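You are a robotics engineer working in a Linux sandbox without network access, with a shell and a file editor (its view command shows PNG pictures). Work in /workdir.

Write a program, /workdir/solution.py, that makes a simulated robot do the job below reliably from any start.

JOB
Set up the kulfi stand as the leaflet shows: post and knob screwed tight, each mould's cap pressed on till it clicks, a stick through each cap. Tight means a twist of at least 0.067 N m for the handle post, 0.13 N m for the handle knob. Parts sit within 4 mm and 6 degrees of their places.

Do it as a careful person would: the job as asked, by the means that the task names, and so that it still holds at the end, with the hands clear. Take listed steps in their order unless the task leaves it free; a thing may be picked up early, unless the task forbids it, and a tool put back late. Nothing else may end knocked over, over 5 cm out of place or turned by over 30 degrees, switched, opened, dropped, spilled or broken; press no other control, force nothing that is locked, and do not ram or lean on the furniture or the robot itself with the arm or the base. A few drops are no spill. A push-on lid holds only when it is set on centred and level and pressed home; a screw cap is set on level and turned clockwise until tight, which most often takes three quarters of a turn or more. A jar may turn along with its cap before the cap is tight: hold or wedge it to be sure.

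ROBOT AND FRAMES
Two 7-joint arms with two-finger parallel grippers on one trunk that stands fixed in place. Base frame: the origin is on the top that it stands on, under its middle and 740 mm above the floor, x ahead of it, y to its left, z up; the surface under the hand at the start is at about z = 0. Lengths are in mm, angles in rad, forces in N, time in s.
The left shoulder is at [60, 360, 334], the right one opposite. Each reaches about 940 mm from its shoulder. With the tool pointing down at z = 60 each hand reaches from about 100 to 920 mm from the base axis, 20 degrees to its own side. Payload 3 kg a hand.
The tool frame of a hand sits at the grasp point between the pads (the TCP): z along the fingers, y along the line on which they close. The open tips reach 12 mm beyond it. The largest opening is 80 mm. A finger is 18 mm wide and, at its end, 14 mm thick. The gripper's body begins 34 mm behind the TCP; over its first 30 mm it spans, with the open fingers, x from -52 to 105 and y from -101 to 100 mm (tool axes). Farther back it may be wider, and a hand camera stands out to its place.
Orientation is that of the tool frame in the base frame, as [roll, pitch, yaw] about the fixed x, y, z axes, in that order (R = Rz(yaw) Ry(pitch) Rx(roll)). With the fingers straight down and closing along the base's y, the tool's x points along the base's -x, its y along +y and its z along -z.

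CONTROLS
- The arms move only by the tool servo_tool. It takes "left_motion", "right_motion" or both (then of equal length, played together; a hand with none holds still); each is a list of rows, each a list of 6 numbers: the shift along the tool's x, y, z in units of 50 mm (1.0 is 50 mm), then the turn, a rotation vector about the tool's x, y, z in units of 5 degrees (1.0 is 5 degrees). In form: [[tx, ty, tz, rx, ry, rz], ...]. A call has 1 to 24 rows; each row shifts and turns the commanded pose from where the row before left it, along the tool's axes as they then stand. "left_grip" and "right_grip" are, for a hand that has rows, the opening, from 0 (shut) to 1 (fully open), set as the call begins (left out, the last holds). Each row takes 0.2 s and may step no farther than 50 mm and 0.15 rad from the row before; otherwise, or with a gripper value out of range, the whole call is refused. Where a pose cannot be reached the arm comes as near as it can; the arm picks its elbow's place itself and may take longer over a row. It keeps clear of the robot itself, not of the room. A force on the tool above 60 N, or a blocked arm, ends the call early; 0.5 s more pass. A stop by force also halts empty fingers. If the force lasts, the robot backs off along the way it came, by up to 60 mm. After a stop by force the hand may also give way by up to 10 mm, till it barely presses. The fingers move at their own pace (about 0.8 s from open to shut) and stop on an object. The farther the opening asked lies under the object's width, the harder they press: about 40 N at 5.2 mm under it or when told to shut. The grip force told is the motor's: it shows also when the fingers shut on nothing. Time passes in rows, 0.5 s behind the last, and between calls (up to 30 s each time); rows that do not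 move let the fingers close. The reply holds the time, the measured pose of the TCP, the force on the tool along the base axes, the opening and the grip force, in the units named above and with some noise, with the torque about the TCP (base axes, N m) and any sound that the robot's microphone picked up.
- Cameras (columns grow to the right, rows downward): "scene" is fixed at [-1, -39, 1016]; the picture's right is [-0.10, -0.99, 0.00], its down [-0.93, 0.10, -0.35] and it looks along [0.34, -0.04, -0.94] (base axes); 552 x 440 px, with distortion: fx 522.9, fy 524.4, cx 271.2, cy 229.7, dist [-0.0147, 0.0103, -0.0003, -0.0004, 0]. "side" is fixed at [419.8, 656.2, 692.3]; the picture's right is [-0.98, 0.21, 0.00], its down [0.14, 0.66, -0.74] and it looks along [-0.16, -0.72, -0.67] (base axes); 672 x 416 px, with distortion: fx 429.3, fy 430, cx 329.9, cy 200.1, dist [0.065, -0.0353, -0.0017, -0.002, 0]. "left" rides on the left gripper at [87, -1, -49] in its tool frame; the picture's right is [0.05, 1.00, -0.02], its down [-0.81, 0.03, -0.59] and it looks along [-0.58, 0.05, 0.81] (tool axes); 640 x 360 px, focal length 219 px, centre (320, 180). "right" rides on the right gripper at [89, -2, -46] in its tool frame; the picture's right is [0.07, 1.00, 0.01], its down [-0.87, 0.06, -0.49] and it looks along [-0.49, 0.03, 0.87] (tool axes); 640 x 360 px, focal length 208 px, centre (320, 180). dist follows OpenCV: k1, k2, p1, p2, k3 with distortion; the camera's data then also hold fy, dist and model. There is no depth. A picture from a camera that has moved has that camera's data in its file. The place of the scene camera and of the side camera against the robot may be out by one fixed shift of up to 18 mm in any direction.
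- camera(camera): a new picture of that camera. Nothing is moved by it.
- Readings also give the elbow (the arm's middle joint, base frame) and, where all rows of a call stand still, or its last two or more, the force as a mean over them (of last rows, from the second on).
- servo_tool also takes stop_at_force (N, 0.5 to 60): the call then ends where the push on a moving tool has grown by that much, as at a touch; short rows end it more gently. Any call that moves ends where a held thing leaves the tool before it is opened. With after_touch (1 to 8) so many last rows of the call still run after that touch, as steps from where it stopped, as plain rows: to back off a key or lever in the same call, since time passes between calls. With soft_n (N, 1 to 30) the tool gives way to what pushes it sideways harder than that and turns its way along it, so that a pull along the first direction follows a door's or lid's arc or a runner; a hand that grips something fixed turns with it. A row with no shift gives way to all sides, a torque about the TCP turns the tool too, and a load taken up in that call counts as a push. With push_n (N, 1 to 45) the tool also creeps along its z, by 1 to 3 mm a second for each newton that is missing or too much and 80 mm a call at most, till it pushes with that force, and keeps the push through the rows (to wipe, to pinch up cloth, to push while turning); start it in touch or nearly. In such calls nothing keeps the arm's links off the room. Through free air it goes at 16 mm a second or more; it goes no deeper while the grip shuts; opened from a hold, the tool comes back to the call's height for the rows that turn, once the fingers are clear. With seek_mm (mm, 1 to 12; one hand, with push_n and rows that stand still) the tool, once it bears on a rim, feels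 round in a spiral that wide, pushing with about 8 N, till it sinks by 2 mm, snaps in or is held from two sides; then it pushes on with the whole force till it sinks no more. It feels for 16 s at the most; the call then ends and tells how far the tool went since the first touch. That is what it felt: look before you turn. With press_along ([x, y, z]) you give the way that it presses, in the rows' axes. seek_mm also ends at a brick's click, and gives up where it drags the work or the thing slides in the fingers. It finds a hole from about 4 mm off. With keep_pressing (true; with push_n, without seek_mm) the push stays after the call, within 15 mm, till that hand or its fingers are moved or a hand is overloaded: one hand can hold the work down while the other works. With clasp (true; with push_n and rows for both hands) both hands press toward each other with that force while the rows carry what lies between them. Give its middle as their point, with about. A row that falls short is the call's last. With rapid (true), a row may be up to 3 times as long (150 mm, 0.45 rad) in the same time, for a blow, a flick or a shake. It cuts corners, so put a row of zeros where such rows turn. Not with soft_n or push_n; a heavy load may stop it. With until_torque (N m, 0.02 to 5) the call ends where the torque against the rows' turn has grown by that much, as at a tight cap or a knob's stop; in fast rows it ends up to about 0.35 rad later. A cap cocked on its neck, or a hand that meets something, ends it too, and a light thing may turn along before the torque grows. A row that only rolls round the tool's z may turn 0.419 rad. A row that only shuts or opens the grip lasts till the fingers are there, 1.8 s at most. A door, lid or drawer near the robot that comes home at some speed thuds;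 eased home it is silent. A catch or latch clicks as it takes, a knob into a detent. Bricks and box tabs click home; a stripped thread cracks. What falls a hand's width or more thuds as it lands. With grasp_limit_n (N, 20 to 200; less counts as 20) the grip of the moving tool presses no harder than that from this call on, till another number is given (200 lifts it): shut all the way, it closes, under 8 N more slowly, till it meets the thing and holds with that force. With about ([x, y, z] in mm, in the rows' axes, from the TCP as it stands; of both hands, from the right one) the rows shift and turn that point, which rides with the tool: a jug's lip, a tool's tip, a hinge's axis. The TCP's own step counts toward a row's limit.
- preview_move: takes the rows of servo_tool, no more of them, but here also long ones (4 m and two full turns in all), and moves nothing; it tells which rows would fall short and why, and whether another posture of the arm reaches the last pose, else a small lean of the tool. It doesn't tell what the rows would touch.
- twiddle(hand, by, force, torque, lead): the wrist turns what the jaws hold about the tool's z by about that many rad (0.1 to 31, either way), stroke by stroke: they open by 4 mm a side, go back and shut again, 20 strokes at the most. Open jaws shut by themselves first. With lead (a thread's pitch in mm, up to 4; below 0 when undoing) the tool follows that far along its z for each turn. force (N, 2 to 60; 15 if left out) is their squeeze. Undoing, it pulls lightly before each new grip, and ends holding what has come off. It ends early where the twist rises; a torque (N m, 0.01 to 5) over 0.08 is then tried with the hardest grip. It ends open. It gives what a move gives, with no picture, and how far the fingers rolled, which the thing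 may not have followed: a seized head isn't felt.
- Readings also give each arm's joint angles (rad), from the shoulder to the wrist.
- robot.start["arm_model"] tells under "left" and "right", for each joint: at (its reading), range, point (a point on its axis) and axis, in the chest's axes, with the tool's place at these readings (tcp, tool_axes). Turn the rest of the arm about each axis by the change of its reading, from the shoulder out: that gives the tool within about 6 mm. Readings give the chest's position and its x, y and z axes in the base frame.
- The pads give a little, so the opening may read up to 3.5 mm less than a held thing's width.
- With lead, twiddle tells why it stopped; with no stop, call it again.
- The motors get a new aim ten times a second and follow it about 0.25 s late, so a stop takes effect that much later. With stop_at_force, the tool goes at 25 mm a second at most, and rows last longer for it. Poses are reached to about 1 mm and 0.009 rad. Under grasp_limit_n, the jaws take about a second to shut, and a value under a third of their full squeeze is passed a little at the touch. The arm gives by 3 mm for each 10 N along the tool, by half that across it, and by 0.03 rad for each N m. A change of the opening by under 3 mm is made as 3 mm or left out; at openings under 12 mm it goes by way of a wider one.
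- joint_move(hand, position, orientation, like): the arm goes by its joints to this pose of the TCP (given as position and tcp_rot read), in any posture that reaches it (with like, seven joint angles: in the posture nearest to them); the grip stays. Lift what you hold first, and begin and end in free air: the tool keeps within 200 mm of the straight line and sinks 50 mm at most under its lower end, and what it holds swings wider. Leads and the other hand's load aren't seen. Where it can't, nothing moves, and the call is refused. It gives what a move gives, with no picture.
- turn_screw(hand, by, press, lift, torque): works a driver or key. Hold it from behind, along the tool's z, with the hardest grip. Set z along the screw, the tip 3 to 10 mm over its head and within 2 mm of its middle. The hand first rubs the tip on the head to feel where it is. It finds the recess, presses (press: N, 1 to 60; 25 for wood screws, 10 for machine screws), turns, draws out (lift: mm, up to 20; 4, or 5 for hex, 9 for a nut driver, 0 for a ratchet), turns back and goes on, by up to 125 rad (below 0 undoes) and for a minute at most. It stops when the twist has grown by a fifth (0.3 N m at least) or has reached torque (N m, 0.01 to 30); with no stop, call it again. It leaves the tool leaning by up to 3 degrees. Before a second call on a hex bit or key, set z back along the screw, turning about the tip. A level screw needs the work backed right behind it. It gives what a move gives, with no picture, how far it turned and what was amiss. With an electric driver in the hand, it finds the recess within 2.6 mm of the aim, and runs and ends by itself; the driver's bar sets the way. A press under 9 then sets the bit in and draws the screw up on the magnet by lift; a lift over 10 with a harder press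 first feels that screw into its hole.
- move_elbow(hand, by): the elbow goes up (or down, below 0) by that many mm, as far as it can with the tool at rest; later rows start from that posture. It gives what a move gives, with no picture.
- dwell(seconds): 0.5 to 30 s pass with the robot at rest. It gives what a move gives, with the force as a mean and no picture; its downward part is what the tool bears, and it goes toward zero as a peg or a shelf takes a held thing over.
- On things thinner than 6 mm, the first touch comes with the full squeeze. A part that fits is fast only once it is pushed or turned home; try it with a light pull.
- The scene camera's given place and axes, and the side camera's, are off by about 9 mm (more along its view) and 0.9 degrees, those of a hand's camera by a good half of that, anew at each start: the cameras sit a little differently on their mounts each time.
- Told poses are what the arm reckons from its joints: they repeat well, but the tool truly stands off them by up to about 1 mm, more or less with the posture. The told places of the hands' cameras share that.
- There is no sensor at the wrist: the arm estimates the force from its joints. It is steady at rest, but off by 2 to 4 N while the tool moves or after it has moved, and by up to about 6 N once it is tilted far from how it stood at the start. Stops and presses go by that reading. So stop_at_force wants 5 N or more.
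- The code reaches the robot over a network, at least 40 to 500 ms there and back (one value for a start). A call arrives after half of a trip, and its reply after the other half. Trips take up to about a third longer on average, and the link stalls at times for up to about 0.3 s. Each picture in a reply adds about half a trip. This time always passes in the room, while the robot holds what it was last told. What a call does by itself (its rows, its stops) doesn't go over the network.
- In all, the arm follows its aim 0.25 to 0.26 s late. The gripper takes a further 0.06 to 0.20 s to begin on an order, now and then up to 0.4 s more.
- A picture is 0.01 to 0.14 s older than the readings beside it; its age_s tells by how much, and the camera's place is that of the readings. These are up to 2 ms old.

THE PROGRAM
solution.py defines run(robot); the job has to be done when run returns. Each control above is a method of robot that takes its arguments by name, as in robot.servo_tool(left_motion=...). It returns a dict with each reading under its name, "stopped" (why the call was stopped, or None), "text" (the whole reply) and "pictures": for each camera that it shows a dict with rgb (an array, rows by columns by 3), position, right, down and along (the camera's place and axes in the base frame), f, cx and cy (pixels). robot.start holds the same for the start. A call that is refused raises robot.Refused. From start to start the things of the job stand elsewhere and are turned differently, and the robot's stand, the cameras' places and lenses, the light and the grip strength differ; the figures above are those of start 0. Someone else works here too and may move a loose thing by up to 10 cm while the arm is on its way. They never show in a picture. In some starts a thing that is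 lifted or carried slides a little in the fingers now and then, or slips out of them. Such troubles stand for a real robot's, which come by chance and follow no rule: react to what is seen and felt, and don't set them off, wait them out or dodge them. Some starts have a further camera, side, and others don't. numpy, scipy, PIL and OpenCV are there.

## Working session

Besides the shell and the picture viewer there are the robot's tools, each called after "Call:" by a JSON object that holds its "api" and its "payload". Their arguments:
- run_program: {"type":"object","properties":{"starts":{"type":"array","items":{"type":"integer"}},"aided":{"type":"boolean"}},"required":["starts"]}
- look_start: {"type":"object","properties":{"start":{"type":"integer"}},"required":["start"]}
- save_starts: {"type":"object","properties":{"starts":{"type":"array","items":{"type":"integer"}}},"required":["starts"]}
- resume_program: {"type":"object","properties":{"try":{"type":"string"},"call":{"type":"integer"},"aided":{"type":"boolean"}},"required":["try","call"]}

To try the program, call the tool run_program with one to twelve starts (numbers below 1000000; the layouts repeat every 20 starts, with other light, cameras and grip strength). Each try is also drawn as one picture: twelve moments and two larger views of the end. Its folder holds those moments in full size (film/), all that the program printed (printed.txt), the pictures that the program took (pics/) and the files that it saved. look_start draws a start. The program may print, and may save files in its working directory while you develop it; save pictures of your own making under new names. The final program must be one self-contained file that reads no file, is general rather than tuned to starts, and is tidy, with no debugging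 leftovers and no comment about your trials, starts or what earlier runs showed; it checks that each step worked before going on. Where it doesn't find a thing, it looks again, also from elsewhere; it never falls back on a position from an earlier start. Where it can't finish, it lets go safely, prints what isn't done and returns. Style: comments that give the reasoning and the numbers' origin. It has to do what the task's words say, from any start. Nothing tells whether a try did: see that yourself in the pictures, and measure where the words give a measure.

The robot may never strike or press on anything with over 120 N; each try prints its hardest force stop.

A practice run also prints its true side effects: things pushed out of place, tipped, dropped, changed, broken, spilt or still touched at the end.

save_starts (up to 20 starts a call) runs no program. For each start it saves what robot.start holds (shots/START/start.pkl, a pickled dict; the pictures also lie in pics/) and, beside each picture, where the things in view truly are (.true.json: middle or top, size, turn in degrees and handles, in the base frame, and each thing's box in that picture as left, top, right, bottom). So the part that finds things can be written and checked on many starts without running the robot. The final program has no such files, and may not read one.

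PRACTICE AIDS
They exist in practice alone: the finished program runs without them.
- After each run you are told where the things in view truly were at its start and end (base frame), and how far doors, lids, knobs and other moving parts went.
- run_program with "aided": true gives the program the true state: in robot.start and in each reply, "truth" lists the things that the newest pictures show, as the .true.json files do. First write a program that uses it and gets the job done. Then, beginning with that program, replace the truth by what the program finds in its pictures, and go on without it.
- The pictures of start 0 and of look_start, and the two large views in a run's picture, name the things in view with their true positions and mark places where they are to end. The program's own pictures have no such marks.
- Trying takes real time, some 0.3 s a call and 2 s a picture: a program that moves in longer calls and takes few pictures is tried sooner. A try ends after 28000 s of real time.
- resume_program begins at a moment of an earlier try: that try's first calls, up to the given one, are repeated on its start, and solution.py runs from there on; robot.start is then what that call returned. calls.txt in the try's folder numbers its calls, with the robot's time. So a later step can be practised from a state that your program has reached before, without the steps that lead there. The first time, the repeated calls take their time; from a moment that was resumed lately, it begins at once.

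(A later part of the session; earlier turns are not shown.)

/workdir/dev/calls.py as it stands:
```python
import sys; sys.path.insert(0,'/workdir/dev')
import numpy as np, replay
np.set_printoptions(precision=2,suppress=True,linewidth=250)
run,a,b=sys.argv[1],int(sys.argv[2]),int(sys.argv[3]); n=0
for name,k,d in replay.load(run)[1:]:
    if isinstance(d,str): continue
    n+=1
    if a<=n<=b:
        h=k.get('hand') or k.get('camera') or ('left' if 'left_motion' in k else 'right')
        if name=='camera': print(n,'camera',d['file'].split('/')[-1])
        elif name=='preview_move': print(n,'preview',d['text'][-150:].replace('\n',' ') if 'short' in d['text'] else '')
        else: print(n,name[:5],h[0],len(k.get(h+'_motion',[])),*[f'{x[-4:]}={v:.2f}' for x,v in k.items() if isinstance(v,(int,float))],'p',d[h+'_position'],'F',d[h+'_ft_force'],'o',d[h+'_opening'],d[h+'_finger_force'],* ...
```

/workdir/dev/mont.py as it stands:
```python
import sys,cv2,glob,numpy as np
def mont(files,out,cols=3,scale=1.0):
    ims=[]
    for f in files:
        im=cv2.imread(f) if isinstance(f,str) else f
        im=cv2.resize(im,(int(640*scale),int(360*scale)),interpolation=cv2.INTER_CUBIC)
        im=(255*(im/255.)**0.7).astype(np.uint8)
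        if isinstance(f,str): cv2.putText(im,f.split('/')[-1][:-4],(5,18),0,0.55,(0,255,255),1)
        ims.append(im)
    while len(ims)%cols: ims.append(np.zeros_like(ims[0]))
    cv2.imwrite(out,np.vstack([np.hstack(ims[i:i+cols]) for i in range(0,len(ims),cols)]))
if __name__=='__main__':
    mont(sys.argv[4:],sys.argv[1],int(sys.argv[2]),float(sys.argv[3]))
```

View /workdir/v/a.png

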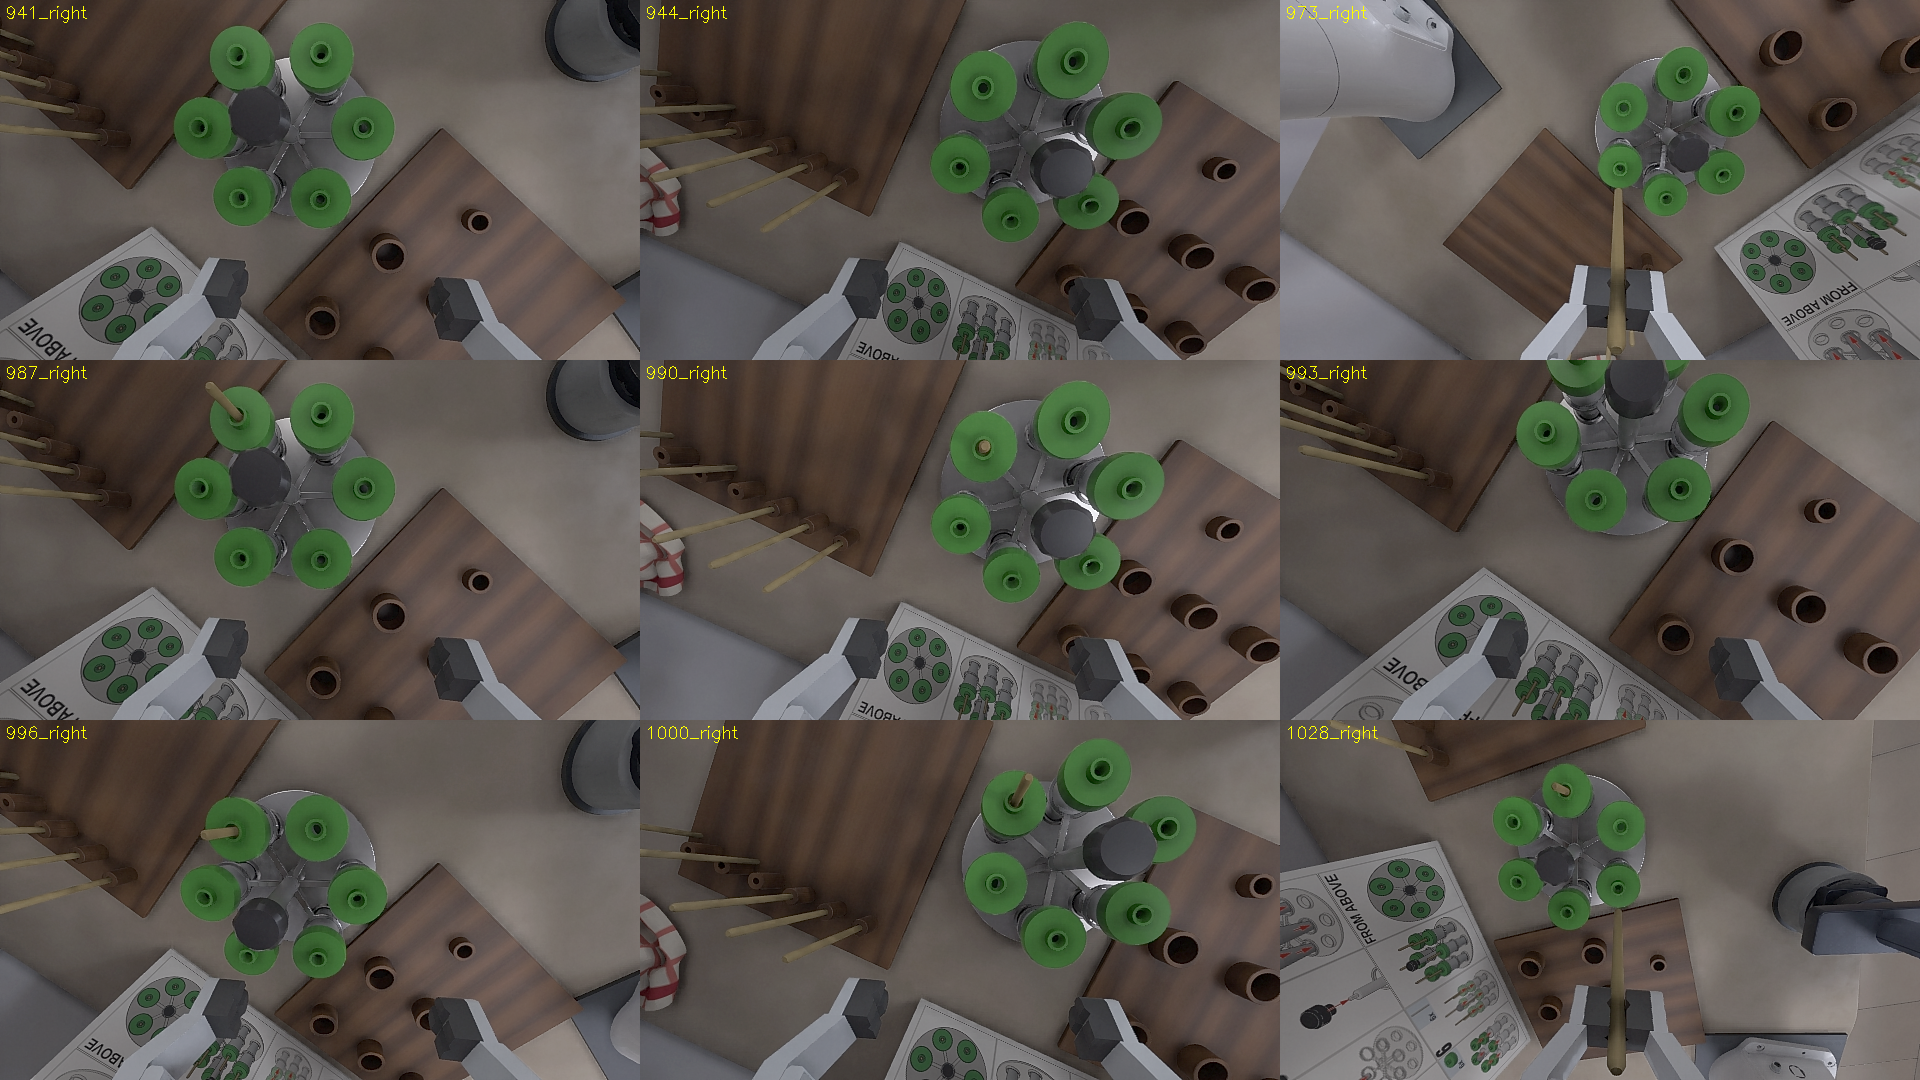

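```bash
cd /workdir && python3 dev/calls.py 050_start1012 1010 1056 | grep -v preview | cut -c1-190; P=runs/050_start1012/pics; python3 dev/mont.py v/a.png 3 0.9 $P/1045_right.png $P/1048_right.png $P/1062_right.png $P/1076_right.png $P/1079_right.png $P/1082_right.png $P/1095_right.png $P/1102_right.png $P/1107_right.png
```

```text
1010 servo r 12 p [447.4, -208.7, 314.0] F [-1.8, 2.1, -1.2] o 0.0 34.6 STOP thud
1011 servo r 3 p [447.4, -208.8, 313.9] F [-1.6, 1.2, -0.5] o 0.0 33.9  
1012 servo r 1 grip=0.17 p [447.4, -208.8, 313.9] F [-1.6, 1.2, -0.5] o 14.0 0.0  
1013 joint r 0 p [447.4, -208.9, 313.9] F [-2.2, 1.1, 0.4] o 14.0 0.0  
1015 servo r 7 grip=1.00 p [411.8, -109.4, 219.4] F [1.2, -0.8, -0.6] o 79.9 0.0  
1016 camera 1076_right.png
1018 servo r 7 grip=1.00 p [430.6, -224.3, 242.4] F [-1.0, 0.0, -2.8] o 79.9 0.2  
1019 camera 1079_right.png
1021 servo r 10 grip=1.00 p [538.3, -182.2, 203.7] F [-1.3, 1.5, -0.7] o 79.9 0.0  
1022 camera 1082_right.png
1024 servo r 9 grip=1.00 p [395.5, -63.9, 218.8] F [0.2, 0.3, -2.4] o 79.9 0.1  
1025 camera 1085_right.png
1026 joint r 0 p [395.7, -63.9, 218.8] F [0.2, 0.3, -2.4] o 79.9 0.1  
1028 servo r 7 grip=1.00 p [409.6, -178.3, 243.4] F [0.1, 1.2, 0.7] o 79.9 0.1  
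1029 camera 1089_right.png
1031 servo r 10 grip=1.00 p [524.9, -138.3, 203.1] F [-0.9, -0.1, 1.0] o 79.9 0.0  
1032 camera 1092_right.png
1034 servo r 8 grip=1.00 p [392.2, -58.2, 219.1] F [-0.4, 0.3, -0.3] o 79.9 0.2  
1035 camera 1095_right.png
1036 joint r 0 p [392.3, -58.3, 219.1] F [-0.5, 0.3, -0.3] o 79.9 0.0  
1038 servo r 7 grip=1.00 p [406.0, -172.8, 242.9] F [0.0, 3.2, 0.8] o 79.9 0.0  
1039 camera 1099_right.png
1041 servo r 10 grip=1.00 p [521.8, -132.4, 204.3] F [-3.8, -0.3, 0.7] o 79.9 0.0  
1042 camera 1102_right.png
1046 servo r 19 grip=0.39 p [457.3, -215.2, 62.1] F [-1.5, 1.1, -1.4] o 31.7 0.1  
1047 camera 1107_right.png
1048 servo r 2 p [457.4, -215.3, 62.3] F [-1.5, 1.2, -1.4] o 31.7 0.0  
1049 servo r 2 p [457.3, -215.3, 62.3] F [-1.5, 1.1, -1.4] o 31.7 0.0  
1050 servo r 24 orce=7.00 p [457.0, -214.7, 17.2] F [-2.2, 0.9, 1.5] o 31.7 0.3  
1051 servo r 2 orce=7.00 p [456.9, -214.7, 17.3] F [-0.7, 1.5, -0.8] o 31.7 0.1 STOP 
1052 servo r 3 orce=7.00 p [456.6, -215.0, 17.2] F [-0.7, 2.2, -0.9] o 31.7 0.4 STOP 
1053 servo r 1 grip=0.00 p [456.6, -215.0, 17.3] F [-1.1, 2.4, -0.5] o 4.7 47.8  
1054 servo r 4 p [456.9, -215.6, 61.6] F [1.1, -0.5, -1.3] o 4.7 48.0  
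1055 servo r 9 p [455.8, -216.2, 318.3] F [1.8, 1.3, -2.0] o 4.7 47.7  
```

View /workdir/v/a.png

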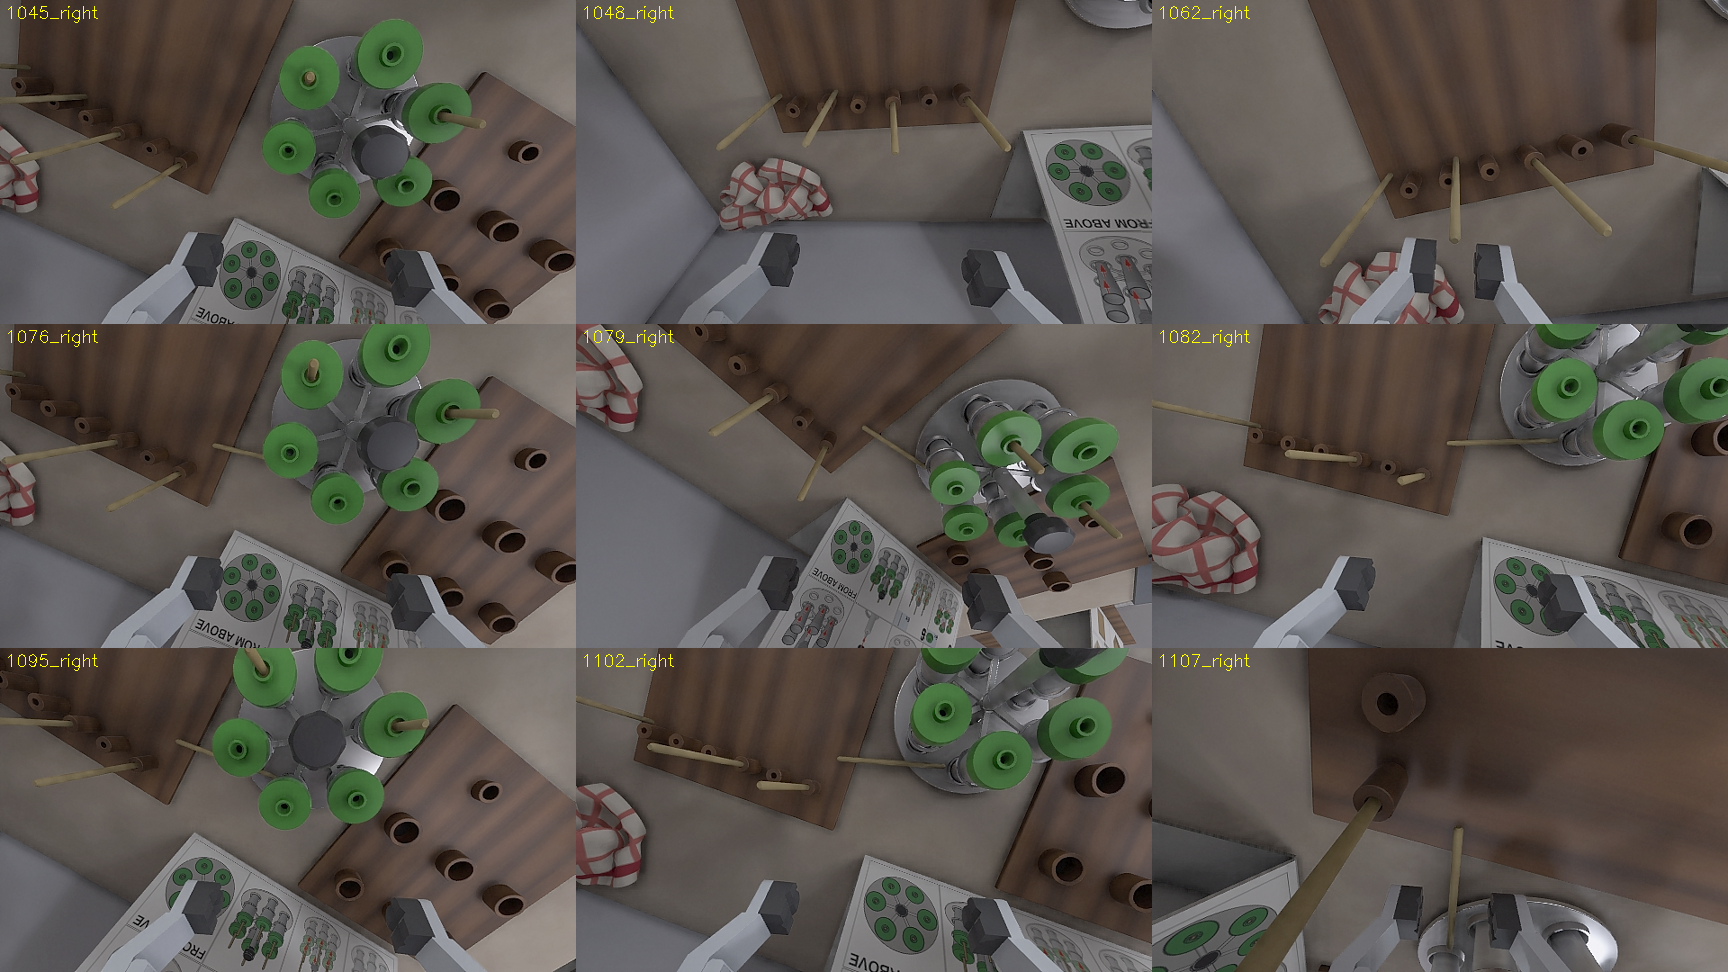

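```bash
cd /workdir && cat runs/050_start1024/printed.txt | cut -c1-150; dev/ev 050_start1024 1380 90 'choose_grasp|seize.*=|confirm|TROUB|lower|note_fallen|search|choose_part'
```

```text
Setback: the left hand can't get at a knob that way
Setback: the right hand can't get at a knob that way
Setback: the left hand can't get at a knob that way
Setback: the right hand can't get at a knob that way
Setback: the right hand can't get at a mould that way
Setback: the right hand can't get at a cap that way
Setback: the left arm fell short
Setback: the grip missed a stick
Setback: the grip missed a stick
Setback: the hand met something beside a stick
Setback: the hand met something beside a stick
Setback: the grip missed a stick
Setback: the left hand can't get at a stick that way
Setback: no stick was found that a hand can get at
Setback: no stick was found that a hand can get at
Setback: no stick was found that a hand can get at
Setback: no stick was found that a hand can get at
Not done: stick 6
[1445] < choose_grasp left False stick[452.2 -86.0 6.32] = [452.2 -86.0 124.3 -1.44 0.3] 
[1455] < seize left [453.5 -85.2 125.8 -1.44 0.3] open 6.2 upright 0.30
[1457] !! TROUBLE the left arm fell short in bring/get_clear/rise/_checked_play/play
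[1481] < lower stick True = -0.9
[1490] < confirm stick left 1 = 0.57 off [0.22 0.8 -1.79] True
[1490] < search stick = 6 None
[1490] < choose_part stick = (right,False,stick[453.9 -252.6 6.32])
[1507] < choose_grasp right False stick[453.9 -252.6 6.32] = [453.9 -252.6 124.3 0.79 0.3] 
[1514] < seize right [453.9 -253.6 124.4 0.79 0.29] open 5.9 upright 0.29
[1529] < lower stick False = -0.7
[1538] < confirm stick right 3 = 0.84 off [-0.19 0.38 -3.07] True
[1538] < search stick = 6 None
[1538] < choose_part stick = (right,False,stick[453.3 -168.9 6.32])
[1550] < choose_grasp right False stick[453.3 -168.9 6.32] = [453.3 -168.9 124.3 0.92 0.3] 
[1558] < seize right [452.6 -169.5 124.1 0.92 0.3] open 6.2 upright 0.30
[1571] < lower stick False = -0.8
[1581] < confirm stick right 5 = 0.62 off [-0.05 0.27 -2.49] True
[1581] < search stick = 6 None
[1581] < choose_part stick = (right,False,stick[452.5 -211.5 6.32])
[1593] < choose_grasp right False stick[452.5 -211.5 6.32] = [452.5 -211.5 124.3 0.39 0.3] 
[1600] < seize right [452.1 -212. 125.5 0.39 0.31] open 6.2 upright 0.31
[1614] < lower stick False = -1.1
[1623] < confirm stick right 2 = 0.57 off [-0.45 0.35 -0.55] True
[1623] < search stick = 6 None
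[1623] < choose_part stick = (right,False,stick[451.9 -127.6 6.32])
[1635] < choose_grasp right False stick[451.9 -127.6 6.32] = [451.9 -127.6 124.3 0.52 0.3] 
[1641] < seize right [450.2 -127.6 123.8 0.52 0.3] open 6.2 upright 0.30
[1655] < lower stick False = -1.1
[1664] < confirm stick right 0 = 0.73 off [0.01 -0.16 -3.04] True
[1674] < note_fallen stick [405.6 -132.0 65.] 200 = 
[1685] < note_fallen stick [255.7 -137.2 65.] 200 = 
[1695] < note_fallen stick [105.8 -142.4 65.] 200 = 
[1706] < note_fallen stick [411.5 -301.9 65.] 200 = 
[1715] < note_fallen stick [261.6 -307.1 65.] 200 = 
[1721] < note_fallen stick [111.7 -312.3 65.] 200 = 
[1732] < note_fallen stick [399.0 57.8 65.] 200 = 
[1742] < note_fallen stick [249.1 52.6 65.] 200 = 
[1757] < note_fallen stick [99.2 47.4 65.] 200 = [274.0 -6.65 3.82] ax [-1. -0.01 -0.01] l 0.42 F 
[1767] < note_fallen stick [274.0 -6.65 3.82] 60 = 
[1783] < note_fallen stick [388.2 367.6 65.] 200 = [381.8 237.0 2.99] ax [-1. -0.04 0.] l 0.48 F 
[1794] < note_fallen stick [381.8 237.0 2.99] 60 = [376.7 237.2 3.21] ax [-1. -0.04 0.01] l 0.51 F 
[1806] < note_fallen stick [238.3 362.4 65.] 200 = [366.4 235.6 2.56] ax [-1. -0.03 0.02] l 0.45 F 
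[1817] < note_fallen stick [366.4 235.6 2.56] 60 = [383.6 237.4 3.58] ax [1. 0.04 0.] l 0.49 F 
[1831] < note_fallen stick [88.3 357.2 65.] 200 = [156.0 347.2 5.] ax [0.04 -1. 0.] l 0.44 F 
[1843] < note_fallen stick [156.0 347.2 5.] 60 = [156.0 351.2 6.6] ax [0.04 -1. -0.05] l 0.44 F 
[1856] < note_fallen stick [382.2 537.5 65.] 200 = [239.4 518.2 4.16] ax [-1. -0.05 -0.03] l 0.42 F 
[1866] < note_fallen stick [239.4 518.2 4.16] 60 = [246.1 518.4 3.7] ax [1. 0.05 0.] l 0.43 F 
[1877] < note_fallen stick [232.3 532.3 65.] 200 = [153.1 398.1 3.87] ax [-0.04 1. 0.] l 0.44 F 
[1889] < note_fallen stick [153.1 398.1 3.87] 60 = [155.6 353.2 4.97] ax [0.04 -1. 0.] l 0.45 F 
[1902] < note_fallen stick [82.4 527.1 65.] 200 = [1.12 440.4 1.78] ax [-0.98 -0.19 -0.] l 0.45 F 
[1914] < note_fallen stick [1.12 440.4 1.78] 60 = [-11.7 437.8 1.26] ax [-0.98 -0.2 -0.02] l 0.48 F 
[1914] < search stick = 1 None
[1914] < choose_part stick = (left,False,stick[315.6 234.8 3.36])
[1927] < note_fallen stick [383.6 237.4 3.58] 60 = [376.9 236.9 4.16] ax [-1. -0.04 0.01] l 0.49 F 
[1929] < choose_grasp left False stick[444.8 239.6 3.55] = [394.7 237.6 16.6 -2.64 -0.15] 
[1939] !! TROUBLE the grip missed a stick in seize
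[1943] < search stick = 1 None
[1943] < choose_part stick = (left,False,stick[444.8 239.4 4.89])
[1954] < note_fallen stick [376.9 236.8 4.8] 60 = [376.4 234.8 3.7] ax [1. 0.04 -0.01] l 0.49 F 
[1956] < choose_grasp left False stick[308.5 232.2 4.22] = [394.2 235.5 15.0 -2.64 0.] 
[1966] !! TROUBLE the grip missed a stick in seize
[1970] < search stick = 1 None
[1970] < choose_part stick = (right,False,stick[309.0 232.0 5.04])
[1984] < note_fallen stick [376.9 234.6 5.24] 60 = [389.7 232.2 3.11] ax [-1. -0.04 0.01] l 0.42 F 
[1986] < choose_grasp right False stick[457.6 235.0 2.59] = [407.5 233.0 14.4 3.88 0.] 
[1993] !! TROUBLE the hand met something beside a stick in seize
[1997] < search stick = 1 None
[1997] < choose_part stick = (left,False,stick[457.6 234.9 3.88])
[2011] < note_fallen stick [389.7 232.1 4.08] 60 = [376.6 232.4 3.75] ax [-1. -0.04 0.01] l 0.49 F 
[2012] < choose_grasp left False stick[444.5 235.1 3.09] = [358.8 231.7 17.6 0.27 0.45] 
[2018] !! TROUBLE the hand met something beside a stick in seize
[2020] < search stick = 1 None
[2020] < choose_part stick = (left,False,stick[443.9 235.1 3.27])
[2029] < note_fallen stick [376.0 232.3 3.46] 60 = [389.4 232.9 4.12] ax [1. 0.04 -0.] l 0.50 F 
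[2030] < choose_grasp left False stick[321.5 230.2 4.18] = [444.8 235.1 18.0 0.04 0.3] 
[2038] !! TROUBLE the grip missed a stick in seize
[2042] < search stick = 1 None
[2042] < choose_part stick = (left,True,stick[321.8 230.1 4.41])
[2054] < note_fallen stick [389.7 233.0 3.9] 60 = [378.7 232.3 3.61] ax [1. 0.04 -0.] l 0.49 F 
[2054] !! TROUBLE the left hand can't get at a stick that way in choose_grasp
[2068] < note_fallen stick [405.6 -132.0 65.] 200 = 
[2078] < note_fallen stick [255.7 -137.2 65.] 200 = 
[2088] < note_fallen stick [105.8 -142.4 65.] 200 = 
[2099] < note_fallen stick [411.5 -301.9 65.] 200 = 
[2108] < note_fallen stick [261.6 -307.1 65.] 200 = 
[2114] < note_fallen stick [111.7 -312.3 65.] 200 = 
[2125] < note_fallen stick [399.0 57.8 65.] 200 = 
[2135] < note_fallen stick [249.1 52.6 65.] 200 = 
[2152] < note_fallen stick [99.2 47.4 65.] 200 = 
[2167] < note_fallen stick [388.2 367.6 65.] 200 = [391.2 232.7 3.02] ax [1. 0.04 0.] l 0.45 F 
```

```bash
cd /workdir && python3 dev/calls.py 050_start1024 1425 1460 | grep -v preview | cut -c1-150;  python3 dev/calls.py 050_start1024 1664 1735 | grep camera | cut -c1-150; grep -n "note" runs/050_start1024/log.txt | grep -v fallen | tail -30 | cut -c1-260
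```

```text
1425 servo l 8 grip=1.00 p [446.0, -132.6, 219.5] F [1.7, -1.3, 0.0] o 80.1 0.0  
1426 camera 1495_left.png
1427 joint r 0 p [540.7, -261.9, 300.2] F [0.1, 0.7, 0.6] o 80.1 0.0  
1428 joint r 0 p [541.6, -261.6, 300.5] F [-0.5, 0.5, 0.3] o 80.1 0.0  
1429 joint r 0 p [541.6, -261.6, 300.5] F [-0.5, 0.5, 0.2] o 80.1 0.0  
1430 joint r 0 p [541.6, -261.6, 300.5] F [-0.5, 0.5, 0.2] o 80.1 0.1  
1431 joint r 0 p [541.6, -261.6, 300.5] F [-0.4, 0.5, 0.2] o 80.1 0.0  
1433 servo r 4 grip=1.00 p [540.5, -262.1, 300.3] F [0.1, -0.4, -0.1] o 80.1 0.0  
1446 joint l 0 p [445.9, -132.8, 219.4] F [0.0, -1.2, 0.8] o 80.1 0.0  
1449 servo l 22 grip=0.23 p [452.1, -86.4, 164.8] F [-0.4, -0.3, 0.9] o 18.7 0.2  
1450 camera 1520_left.png
1451 servo l 2 p [454.1, -84.5, 164.0] F [0.4, -1.9, 0.4] o 18.7 0.1  
1452 servo l 2 p [453.2, -84.9, 164.0] F [0.1, -0.2, 0.5] o 18.7 0.1  
1453 servo l 2 p [452.7, -86.4, 163.9] F [-1.7, 0.2, 1.1] o 18.7 0.1  
1454 servo l 8 orce=7.00 p [453.6, -85.1, 125.6] F [0.2, 0.0, 1.4] o 18.7 0.1  
1455 servo l 1 grip=0.00 p [453.5, -85.2, 125.8] F [0.3, 0.0, 1.6] o 6.2 55.6  
1456 servo l 3 p [453.3, -85.0, 153.6] F [-0.2, -0.5, 1.0] o 6.2 56.1  
1457 servo l 6 p [453.6, -84.6, 196.9] F [0.5, 0.1, 0.2] o 6.2 56.0  
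1458 servo l 3 p [453.5, -84.7, 196.5] F [0.9, 0.0, 0.2] o 6.2 56.4  
1664 camera 1736_right.png
1667 camera 1739_right.png
1670 camera 1742_right.png
1674 camera 1746_right.png
1677 camera 1749_right.png
1681 camera 1753_right.png
1685 camera 1757_right.png
1688 camera 1760_right.png
1692 camera 1764_right.png
1695 camera 1767_right.png
1698 camera 1770_right.png
1702 camera 1775_right.png
1706 camera 1779_right.png
1709 camera 1782_right.png
1712 camera 1785_right.png
1715 camera 1788_right.png
1718 camera 1791_right.png
1721 camera 1794_right.png
1724 camera 1797_right.png
1729 camera 1802_right.png
1732 camera 1805_right.png
1735 camera 1808_right.png
```

```bash
cd /workdir && P=runs/050_start1024/pics; python3 dev/mont.py v/a.png 3 1.0 $P/1495_left.png $P/1739_right.png $P/1742_right.png $P/1746_right.png $P/1797_right.png $P/1802_right.png;  awk -F'[][]' '$2+0>1380 && $2+0<1680' runs/050_start1024/log.txt | grep -E "survey|renew|note" | cut -c1-420 | head -20; cat /tmp/w/st.py; cat dev/replay.py
```

```text
[1426 2230s] < survey left [452.22 -86.02  74.28] = 3 stick (453,-169,6:0.49) (454,-211,6:0.44) (454,-253,6:0.43) (452,-128,6:0.42) (452,-86,6:0.36)
[1505 2339s] < survey right [ 453.95 -252.68   74.28] = 3 stick (453,-169,6:0.49) (454,-211,6:0.44) (454,-253,6:0.43) (452,-128,6:0.42)
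[1548 2407s] < survey right [ 453.39 -168.99   74.28] = 3 stick (453,-169,6:0.49) (452,-128,6:0.42) (453,-212,6:0.40)
[1591 2473s] < survey right [ 452.5  -211.54   74.28] = 3 stick (453,-212,6:0.40) (452,-128,6:0.37)
[1633 2535s] < survey right [ 451.9  -127.69   74.28] = 3 stick (452,-128,6:0.37)
[1674 2594s] < survey right [ 405.66 -132.01   65.  ] = 3 
[1674 2594s] < note_fallen stick (V,V,V) [ 405.66 -132.01   65.  ] 200 = 
"""state of an experiment run at a call (cached), as a Job of the current lib"""
import sys,pickle,os; sys.path[:0]=['/workdir/dev','/tmp/w']
import numpy as np, cv2, replay, lib as M, types
np.set_printoptions(precision=2,suppress=True,linewidth=200)
def state(run,until):
    f=f'/tmp/w/st_{run}_{until}.pkl'
    if not os.path.exists(f):
        O=replay.module(run); O.log=lambda *a:None; jobs=[]; init=O.Job.__init__
        def keep(s,r): init(s,r); jobs.append(s)
        O.Job.__init__=keep; last=[]; lr=O.Job.look_round
        def look_round(s,*a,**k): last[:]=[lr(s,*a,**k)]; return last[0]
        O.Job.look_round=look_round
        try: O.run(replay.Replay(run,until))
        except replay.Stop: pass
        j=jobs[0]; P=lambda p:(p.kind.name,p.place,p.rest_axes,p.likeness,p.fallen)
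        pickle.dump(dict(stand=j.stand.place,scale=j.scale,room=j.room.__dict__,loose=[P(p) for p in j.loose],fitted={(k.name,s):P(p) for (k,s),p in j.fitted.items()},
            arms=[({k:getattr(a,k) for k in 'joints opening position axes pose aim aim_axes mount source'.split()},a.held and P(a.held)) for a in j.arms],working=j.working.name,
            views=[v.__dict__ for v in last[0]],start=j.robot.start),open(f,'wb'))
    d=pickle.load(open(f,'rb')); K={k.name:k for k in M.HANDLING}
    r=types.SimpleNamespace(start=d['start'],preview_move=lambda **k:{'text':''},Refused=KeyError); j=M.Job(r)
    j.stand.place[:]=d['stand']; j.scale[:]=d['scale']; j.room.__dict__.update(d['room']); j.stand.likeness=1
    def mk(p,holder=None):
        q=M.Part(K[p[0]],p[1][:3],j.scale,holder); q.place[:],q.rest_axes,q.likeness,q.fallen=p[1:]; return q
    j.loose=[mk(p) for p in d['loose']]; j.fitted={(K[k],s):mk(p,j.stand) for (k,s),p in d['fitted'].items()}
    for a,(s,h) in zip(j.arms,d['arms']): a.__dict__.update(s); a.held=h and mk(h,a)
    j.working=getattr(j,d['working']); j.views=[]
    for s in d['views']: v=M.View.__new__(M.View); v.__dict__.update(s); j.views.append(v)
    return j
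def img(v): return np.ascontiguousarray(np.nan_to_num(v.colours-15).clip(0,255).astype(np.uint8)[...,::-1])
def crops(views,point,half=60,size=260,parts=()):
    out=[]
    for v in views:
        c=np.round(v.pixels(np.array(point,float))).astype(int).clip(0,[640,360]); k=size/2/half
        im=cv2.resize(cv2.copyMakeBorder(img(v),half,half,half,half,0)[c[1]:c[1]+2*half,c[0]:c[0]+2*half],(size,size),interpolation=cv2.INTER_CUBIC)
        for p in parts:
            for q in v.pixels(p.at(M.outline(p.look,(v.eye-p.position)@p.axes/p.scale,30)[0])): cv2.circle(im,tuple(np.round((q-c+half+.5)*k).astype(int)),1,(0,0,255),-1)
        out.append(im)
    return np.hstack(out)
"""Feeds a recorded run's replies back to a program, or lists its pictures."""
import pickle, glob, numpy as np, cv2, types, importlib.util
def folder(run): return sorted(glob.glob(f'/workdir/runs/*{run}'))[-1]
def load(run):
    D = folder(run); rec = pickle.load(open(D + '/rec.pkl', 'rb'))
    files = sorted((f for f in glob.glob(D + '/pics/*.png') if not f.split('/')[-1].startswith('000_')), key=lambda f: int(f.split('/')[-1].split('_')[0]))
    it = iter(files)
    for name, k, d in rec[1:]:
        if name == 'camera': d['file'] = next(it, None)
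    return rec
def fill(d):
    if 'file' in d: return dict(d, pictures={c: dict(p, rgb=cv2.imread(d['file'])[..., ::-1].copy()) for c, p in d['pictures'].items()})
    return d
class Stop(BaseException): pass
class Replay:
    class Refused(Exception): pass
    def __init__(s, run, until=1e9): s.rec = load(run); s.start = s.rec[0][2]; s.i = 0; s.n = 0; s.until = until
    def __getattr__(s, name):
        def call(**k):
            if s.n >= s.until: raise Stop()
            s.i += 1; nm, kk, d = s.rec[s.i]; assert nm == name, (s.i, nm, name)
            if isinstance(d, str): raise s.Refused(d)
            s.n += 1
            return fill(d)
        return call
def module(run):
    src = open(folder(run) + '/solution.py').read().split("\n_HOOKS = ")[0]; M = types.ModuleType('old'); exec(compile(src, 'old', 'exec'), M.__dict__); return M
def state(run, until):
    M = module(run); j = M.Job(Replay(run, until))
    try: j.assemble()
    except Stop: pass
    return M, j
def views(M, run, a, b, mounts):
    """Views of calls a..b, made by module M."""
    rec = load(run); r = types.SimpleNamespace(start=rec[0][2]); arms = {h: M.Arm(r, h, M.Room()) for h in ('left', 'right')}; out = []; n = 0
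    for name, k, d in rec[1:]:
        if isinstance(d, str): continue
        n += 1
        for h, arm in arms.items():
            if h + '_joint angles' in d: arm.read(d)
        if name == 'camera' and a <= n <= b and k['camera'] in arms:
            arm = arms[k['camera']]; arm.mount = mounts[arm.name]; r.camera = lambda camera, d=d: fill(d)
            v = arm.view(); v.n = n; v.truth = d.get('truth'); v.pose = arm.pose; v.arm = arm.name; out.append(v)
    return out
```

View /workdir/v/a.png

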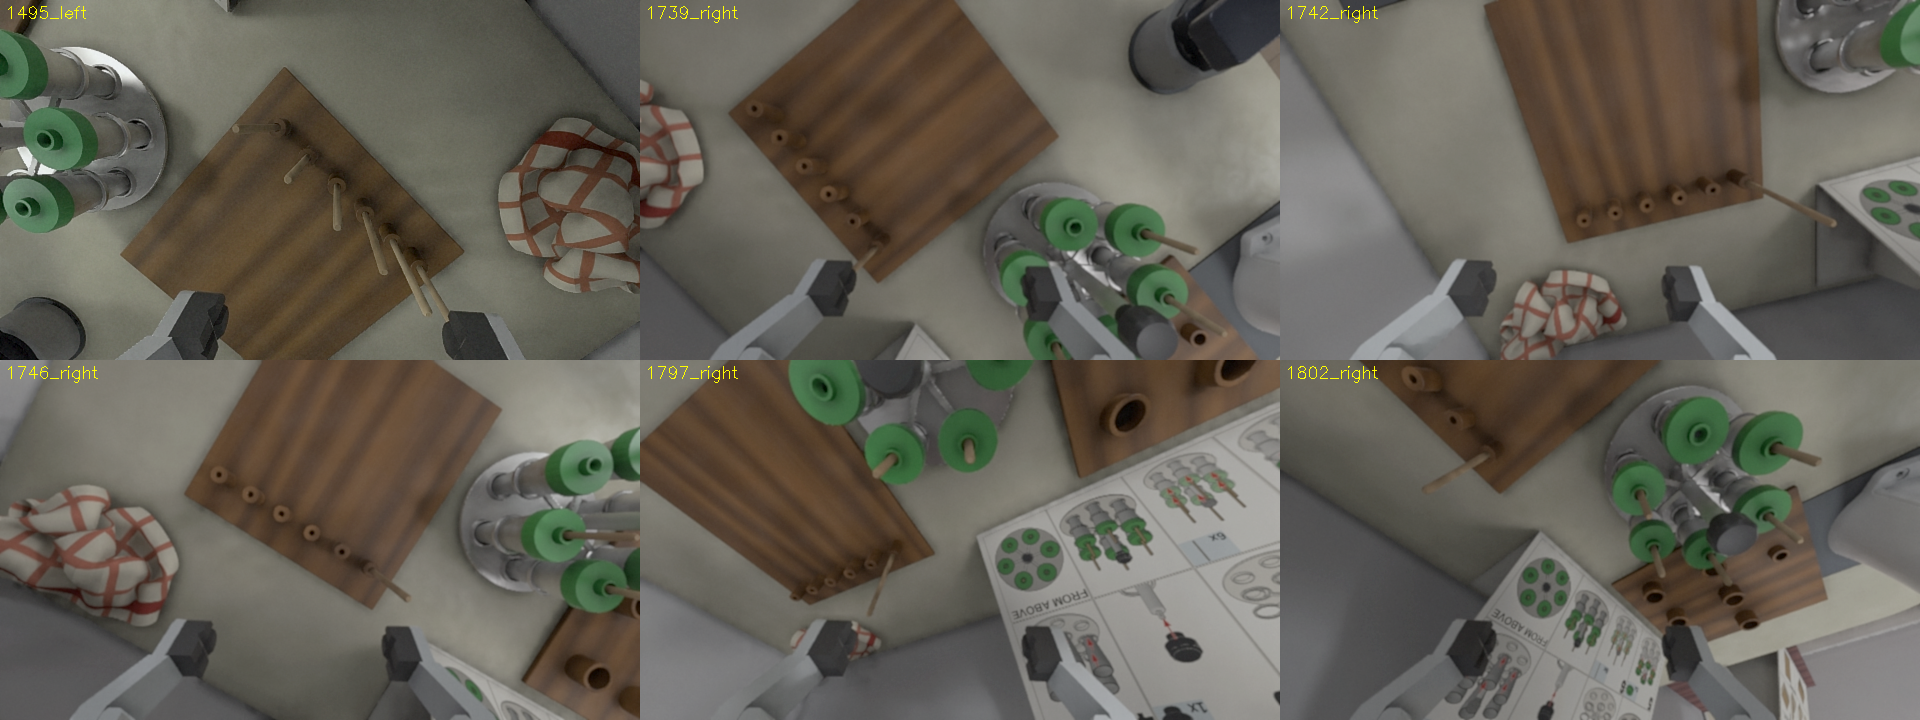

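```bash
cd /workdir && ls runs/050_start1024 runs | head -30 | tr '\n' ' '; echo; ls runs | wc -l; grep -E "calibrate" runs/050_start1024/log.txt | cut -c1-300; cat dev/build; ls dev /tmp/w | tr '\n' ' '; for r in runs/*; do [ -f $r/rec.pkl ] && [ -f $r/log.txt ] && echo "$(basename $r) $(grep -c 'confirm stick.*True' $r/log.txt) $(grep -c 'note_fallen stick' $r/log.txt)"; done | awk '$2>0 || $3>0' | tr '\n' ';'
```

```text
runs: 002_start0 003_start0 005_start3 006_start3 007_start3 008_start3 009_start3 010_start3 011_start3 012_start3 013_start3 014_start3 015_start3 016_start3 017_start3 018_start3 019_start3 020_start3 021_start3 022_start3 023_start3 024_start3 025_start3 026_start3 027_start26 027_start35 028_start20 028_start21 028_start22 
156
[6 20s] > calibrate right
[38 75s] < calibrate right = [ 1.7  -0.73 -7.86 -0.47  0.   -0.32] [284.62 110.74  -2.88   0.     0.     0.56] 1.047 
[38 75s] > calibrate left
[80 152s] < calibrate left = [-1.2  -3.04 -0.62 -0.15 -0.32  0.01] [284.51 111.34  -1.68   0.     0.     0.56] 1.046 
#!/bin/bash
# build [final]
cd /workdir/dev; cat p1_motion.py p2_vision.py p3_job.py > /tmp/w/lib.py
if [ "$1" = final ]; then cp /tmp/w/lib.py ../solution.py; else
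{ cat /tmp/w/lib.py; echo; echo "_HOOKS = r'''"; cat hooks.txt; echo "'''"; cat hook.py; } > ../solution.py; fi
python3 -m py_compile ../solution.py && (python3 -m pyflakes /tmp/w/lib.py 2>/dev/null; wc -l /tmp/w/lib.py)
rm -rf ../__pycache__
/tmp/w: a.py a.txt a1.png a2.png all3 b.py b.txt balls.py cal.py cal1.pkl cal2.pkl cal2.py cap.png capc.pkl caps.py cases.pkl data.pkl dd.py det.py drops.pkl drops.py e1.py e15.py e2.py e3.py e4.py e40.py e41.py e42.py e43.py e44.py e45.py e46.py e47.py e5.py e6.py ed.py exp.py exp_drop.py f.txt flow.npy g.py geo.py h1.py h2.py hand.py held.pkl held.py j1.py j2.py j3.py jm.pkl jm.py jm2.py knob.png layouts.py lib.py log.txt m1.py m2.py mould.png o1 o1.txt o2 o2.txt p36.py p37.py plan.py plan2.py plan3.py post.png posts.pkl prep.py pt.py pv.py ref.py ref2.py ref3.py ref4.py self.pkl sl.py st.py st_044_start20_130.pkl st_044_start21_198.pkl st_044_start22_137.pkl st_044_start24_190.pkl st_044_start26_714.pkl st_048_start1008_114.pkl stick.png sw.py t.py t1.py t2.py t3.py t3_cap.txt t3_knob.txt t3_mould.txt t3_post.txt t3_stick.txt t4.py t5.py t6.py t7.py t8.py why.py  dev: base0.py base1.py base2.py bexp build calls.py caps.pkl crop.py data.py ev fake.py hook.py hooks.txt kin0.py layouts.pkl lg mont.py old old2 old3 old4 old5 old6 ortho0.py p1_motion.py p2_vision.py p3_job.py ref.pkl replay.py room0.py stat.py survey0.py tr tw.py 035_start41 5 0;035_start44 6 0;035_start47 6 0;035_start54 6 0;035_start56 6 0;035_start57 5 0;035_start58 6 0;035_start59 6 0;036_start60 6 0;036_start61 6 0;036_start63 6 0;036_start65 3 0;036_start68 6 0;036_start69 6 0;036_start70 5 0;036_start72 6 0;036_start75 6 0;043_start142 6 0;043_start143 6 0;043_start144 5 0;043_start146 6 0;043_start147 6 0;043_start148 6 0;043_start149 6 0;043_start150 5 0;043_start151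 6 0;043_start152 6 0;043_start153 6 0;043_start155 6 0;046_start48 5 10;046_start50 5 32;046_start52 5 8;047_start149 5 8;047_start57 1 3;047_start61 5 10;047_start62 5 27;047_start65 6 12;048_start1000 6 0;048_start1001 6 0;048_start1002 6 0;048_start1003 6 0;048_start1004 6 0;048_start1005 6 3;048_start1006 6 0;048_start1007 6 0;048_start1009 6 0;050_start1010 6 0;050_start1011 6 0;050_start1012 6 3;050_start1013 6 0;050_start1014 6 0;050_start1015 6 0;050_start1016 6 0;050_start1017 6 0;050_start1018 6 0;050_start1019 6 0;050_start1024 5 47;050_start1028 6 0;
```

```bash
cd /workdir && cat dev/hooks.txt | cut -c1-260; grep -E "survey|look_round" runs/050_start1024/log.txt | head -8 | cut -c1-200; grep -E "survey" runs/043_start142/log.txt | head -3 | cut -c1-200;  grep -E "survey|calibrate" runs/035_start44/log.txt | head -7 | cut -c1-200; grep -E "choose_grasp.*stick" runs/035_start44/log.txt | head -2 | cut -c1-200; grep find_stand runs/050_start1024/log.txt; free -g
```

```text
_res = lambda s, r, *a: _short(r)
_wrap(Job, 'find_stand', 1, lambda s, r: f'{s.stand.place} {s.scale} {_err(s.stand)} room {np.degrees(heading(s.room.axes[:, 0])):.0f}')
_wrap(Job, 'calibrate', 1, lambda s, r, a: f'{a.mount * [1, 1, 1, 57, 57, 57]} {s.stand.place} {s.scale[0]:.3f} {_err(s.stand)}\n     {_loose(s)}')
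_wrap(Job, 'add', 1)
_wrap(Job, 'confirm', 0, lambda s, r, k, a, n: f'{s.fitted[k, n].likeness:.2f} off {s.fitted[k, n].place[:3] - s.seat_foot(k, n)} {_err(s.fitted[k, n])} {r}')
_wrap(Job, 'survey', 0, lambda s, r, *a: f'{len(r)} ' + _loose(s))
_wrap(Job, 'choose_part', 0, _res)
_wrap(Job, 'take', 0, lambda s, r, *a: f'open {r.opening:.1f} w {r.held.width:.1f} held {r.held.place}')
_wrap(Job, 'nearest', 0, lambda s, r, *a: f'{r.place} {r.likeness:.2f} {_err(r)}')
_wrap(Job, 'choose_grasp', 0, lambda s, r, *a: f'{r[0]} {"ROLLED " + str(r[1][1][-1]) if r[1] else ""}' if r else 'None')
_wrap(Job, 'bring', 0, lambda s, r, a, g: f'{_short(r)} held {a.held.place * [1, 1, 1, 57, 57, 57]}')
_wrap(Job, 'track_stand', 0, lambda s, r, a: f'{r:.2f} {s.stand.place[[0, 1, 2, 5]] * [1, 1, 1, 57.3]} {_err(s.stand)}')
for _n in ('lower', 'over_handle'): _wrap(Job, _n, 0, _res)
for _n in ('tighten', 'turn_stand', 'recover', 'withdraw'): _wrap(Job, _n, 1)
_wrap(Job, 'press_home', 1)
_wrap(Arm, 'way_out', 0, lambda s, r, *a: f'{s.name} {r and len(r[0])}')
_wrap(Arm, 'swing', 0, lambda s, r, w: f'{r} {s.joints}')
_play = Arm.play
def _checked_play(arm, poses, *a, **k):
    q = arm.joints[None]
    for p in poses: q = arm.solve(q, p[None])[0]
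    r = _play(arm, poses, *a, **k)
    if not r and np.abs(q[0] - arm.joints).max() > 0.12: log('   joints off', arm.name, poses[-1], q[0], arm.joints)
    return r
Arm.play = _checked_play
_obj = Arm.objection
def _told(arm, poses):
    r = _obj(arm, poses)
    if r and len(poses) > 1: log('   robot says no', arm.name, poses[-1], r.split('short:')[-1].replace(', ', ',')[:150])
    return r
Arm.objection = _told
_wrap(Arm, 'retreat', 0, lambda s, r, *a: f'{s.name} {len(r[0])} {r[0][-1]} crowd {s.crowding(r[1][None])}')
_wrap(Job, 'put_back', 0)
def _pose(p): return f'{p.middle} ax {p.axes[:, 2]} l {p.likeness:.2f} {"F" if p.fallen else ""} {_err(p)}'
_wrap(Job, 'note_fallen', 0, lambda s, r, *a: ' '.join(map(_pose, r)))
_wrap(Job, 'set_upright', 1, lambda s, r, a: f'{s.tried[-1]}')
_wrap(Job, 'seize', 1, lambda s, r, a, *b: f'{a.pose} open {a.opening:.1f} upright {upright_lean(a.held):.2f}')
_wrap(Job, 'search', 0, lambda s, r, k: f'{s.searched.get(k)} {s.mishaps.get(k)}')
_feel = Arm.feel
def _felt(arm, poses):
    r = _feel(arm, poses)
    if arm.held and arm.held.kind is STICK: log('< lower stick', r, f'= {arm.pose[2] - poses[-1][2] - 3:.1f}')
    return r
Arm.feel = _felt
[92 171s] < survey left [388.21 367.69  42.5 ] = 3 mould (408,382,6:0.99) (317,419,6:0.98) (370,326,6:0.97) (437,242,6:0.96) (423,146,-1:0.67)
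[103 188s] < survey left [238.3  362.45  42.5 ] = 3 post (206,326,6:0.98) | knob (167,302,5:0.54) | mould (317,419,6:0.99) (408,382,6:0.99) (437,242,6:0.96) (370,326,7:0.94) (423,146,-1:0.67) (318,509
[116 216s] < survey left [ 88.39 357.22  42.5 ] = 3 post (206,326,6:0.90) | knob (167,302,5:0.54) | mould (317,419,6:0.99) (408,382,6:0.99) (437,242,6:0.96) (370,326,7:0.94) (423,146,-1:0.67) (318,509
[130 238s] < survey left [382.28 537.58  42.5 ] = 3 post (206,326,6:0.90) | knob (167,302,5:0.54) | mould (317,509,6:0.99) (437,242,6:0.96) (316,419,6:0.95) (408,381,6:0.95) (370,326,7:0.94) (423,146,
[141 255s] < survey left [205.52 325.6   50.98] = 3 post (206,326,6:0.99) | knob (168,302,6:0.62) | mould (317,509,6:0.99) (437,242,6:0.96) (408,381,6:0.95) (370,326,7:0.94) (317,419,7:0.89) (423,146,
[255 441s] < survey left [167.51 302.1   18.93] = 3 knob (168,302,5:0.63) | mould (317,509,6:0.99) (437,242,6:0.96) (408,381,6:0.95) (370,326,7:0.94) (317,419,7:0.89) (423,146,-1:0.67)
[279 480s] < survey right [167.54 302.24  18.52] = 3 knob (167,302,6:0.56) | mould (317,509,6:0.99) (437,242,6:0.96) (408,381,6:0.95) (317,419,7:0.89) (371,325,5:0.86) (423,146,-1:0.67)
[301 518s] < survey left [167.42 301.6   18.63] = 3 knob (167,302,5:0.67) | mould (317,509,6:0.99) (437,242,6:0.96) (408,381,6:0.95) (371,325,5:0.86) (317,419,6:0.79) (423,146,-1:0.67)
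[80 128s] < survey left [385.77 263.41  42.5 ] = 3 post (197,258,6:0.65) | knob (167,234,7:0.52) | mould (398,314,6:0.99) (293,215,6:0.98) (333,303,6:0.97) (355,219,6:0.97) (437,240,6:0.95)
[90 139s] < survey left [235.97 255.56  42.5 ] = 3 post (197,258,6:0.94) | knob (167,234,6:0.72) | mould (284,403,6:0.99) (293,215,6:0.97) (355,219,6:0.97) (334,303,6:0.97) (399,314,6:0.95) (437,240,6
[101 153s] < survey left [197.25 257.57  50.84] = 3 post (197,258,6:0.91) | knob (167,234,6:0.74) | mould (284,402,7:0.98) (293,215,7:0.97) (333,303,7:0.97) (399,314,6:0.95) (355,219,6:0.92) (437,240,
[7 20s] > calibrate right
[37 65s] < calibrate right = [ 3.4   2.7   7.57 -0.25 -0.1  -0.17] [284.57 110.73  -2.72   0.     0.     0.57] 1.045 err[-0.4  0.7  0.3]
[37 65s] > calibrate left
[72 125s] < calibrate left = [ 3.07 -1.83  3.2  -0.06 -0.63 -0.4 ] [284.38 110.19  -1.97   0.     0.     0.56] 1.045 err[-0.6  0.2  1. ]
[83 140s] < survey left [391.62 359.88  42.5 ] = 3 mould (317,418,6:0.99) (408,381,6:0.99) (370,325,6:0.99) (437,241,6:0.96) (423,144,-2:0.78)
[94 155s] < survey left [241.64 357.26  42.5 ] = 3 post (206,325,5:0.92) | knob (168,301,4:0.67) | mould (317,418,6:0.99) (408,381,6:0.99) (437,241,6:0.96) (371,325,6:0.86) (423,144,-2:0.78) (318,508,
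[106 172s] < survey left [205.65 325.02  50.33] = 3 post (206,325,5:0.92) | knob (167,301,5:0.76) | mould (408,381,6:0.99) (370,325,6:0.99) (317,418,5:0.97) (437,241,6:0.96) (423,144,-2:0.78) (318,508
[983 1347s] < choose_grasp right stick[ 453.96 -212.14    3.97] (V,V,V) = [ 453.96 -212.14  129.35    0.75    0.3 ] 
[1026 1403s] < choose_grasp right stick[ 453.3  -170.55    3.64] (V,V,V) = [ 453.3  -170.55  129.02    0.71    0.3 ] 
[0 0s] > find_stand
[6 20s] < find_stand = [287.   114.    -5.     0.     0.     0.61] [1.06]  room 2
               total        used        free      shared  buff/cache   available
Mem:               3           0           3           0           0           3
Swap:              0           0           0
```

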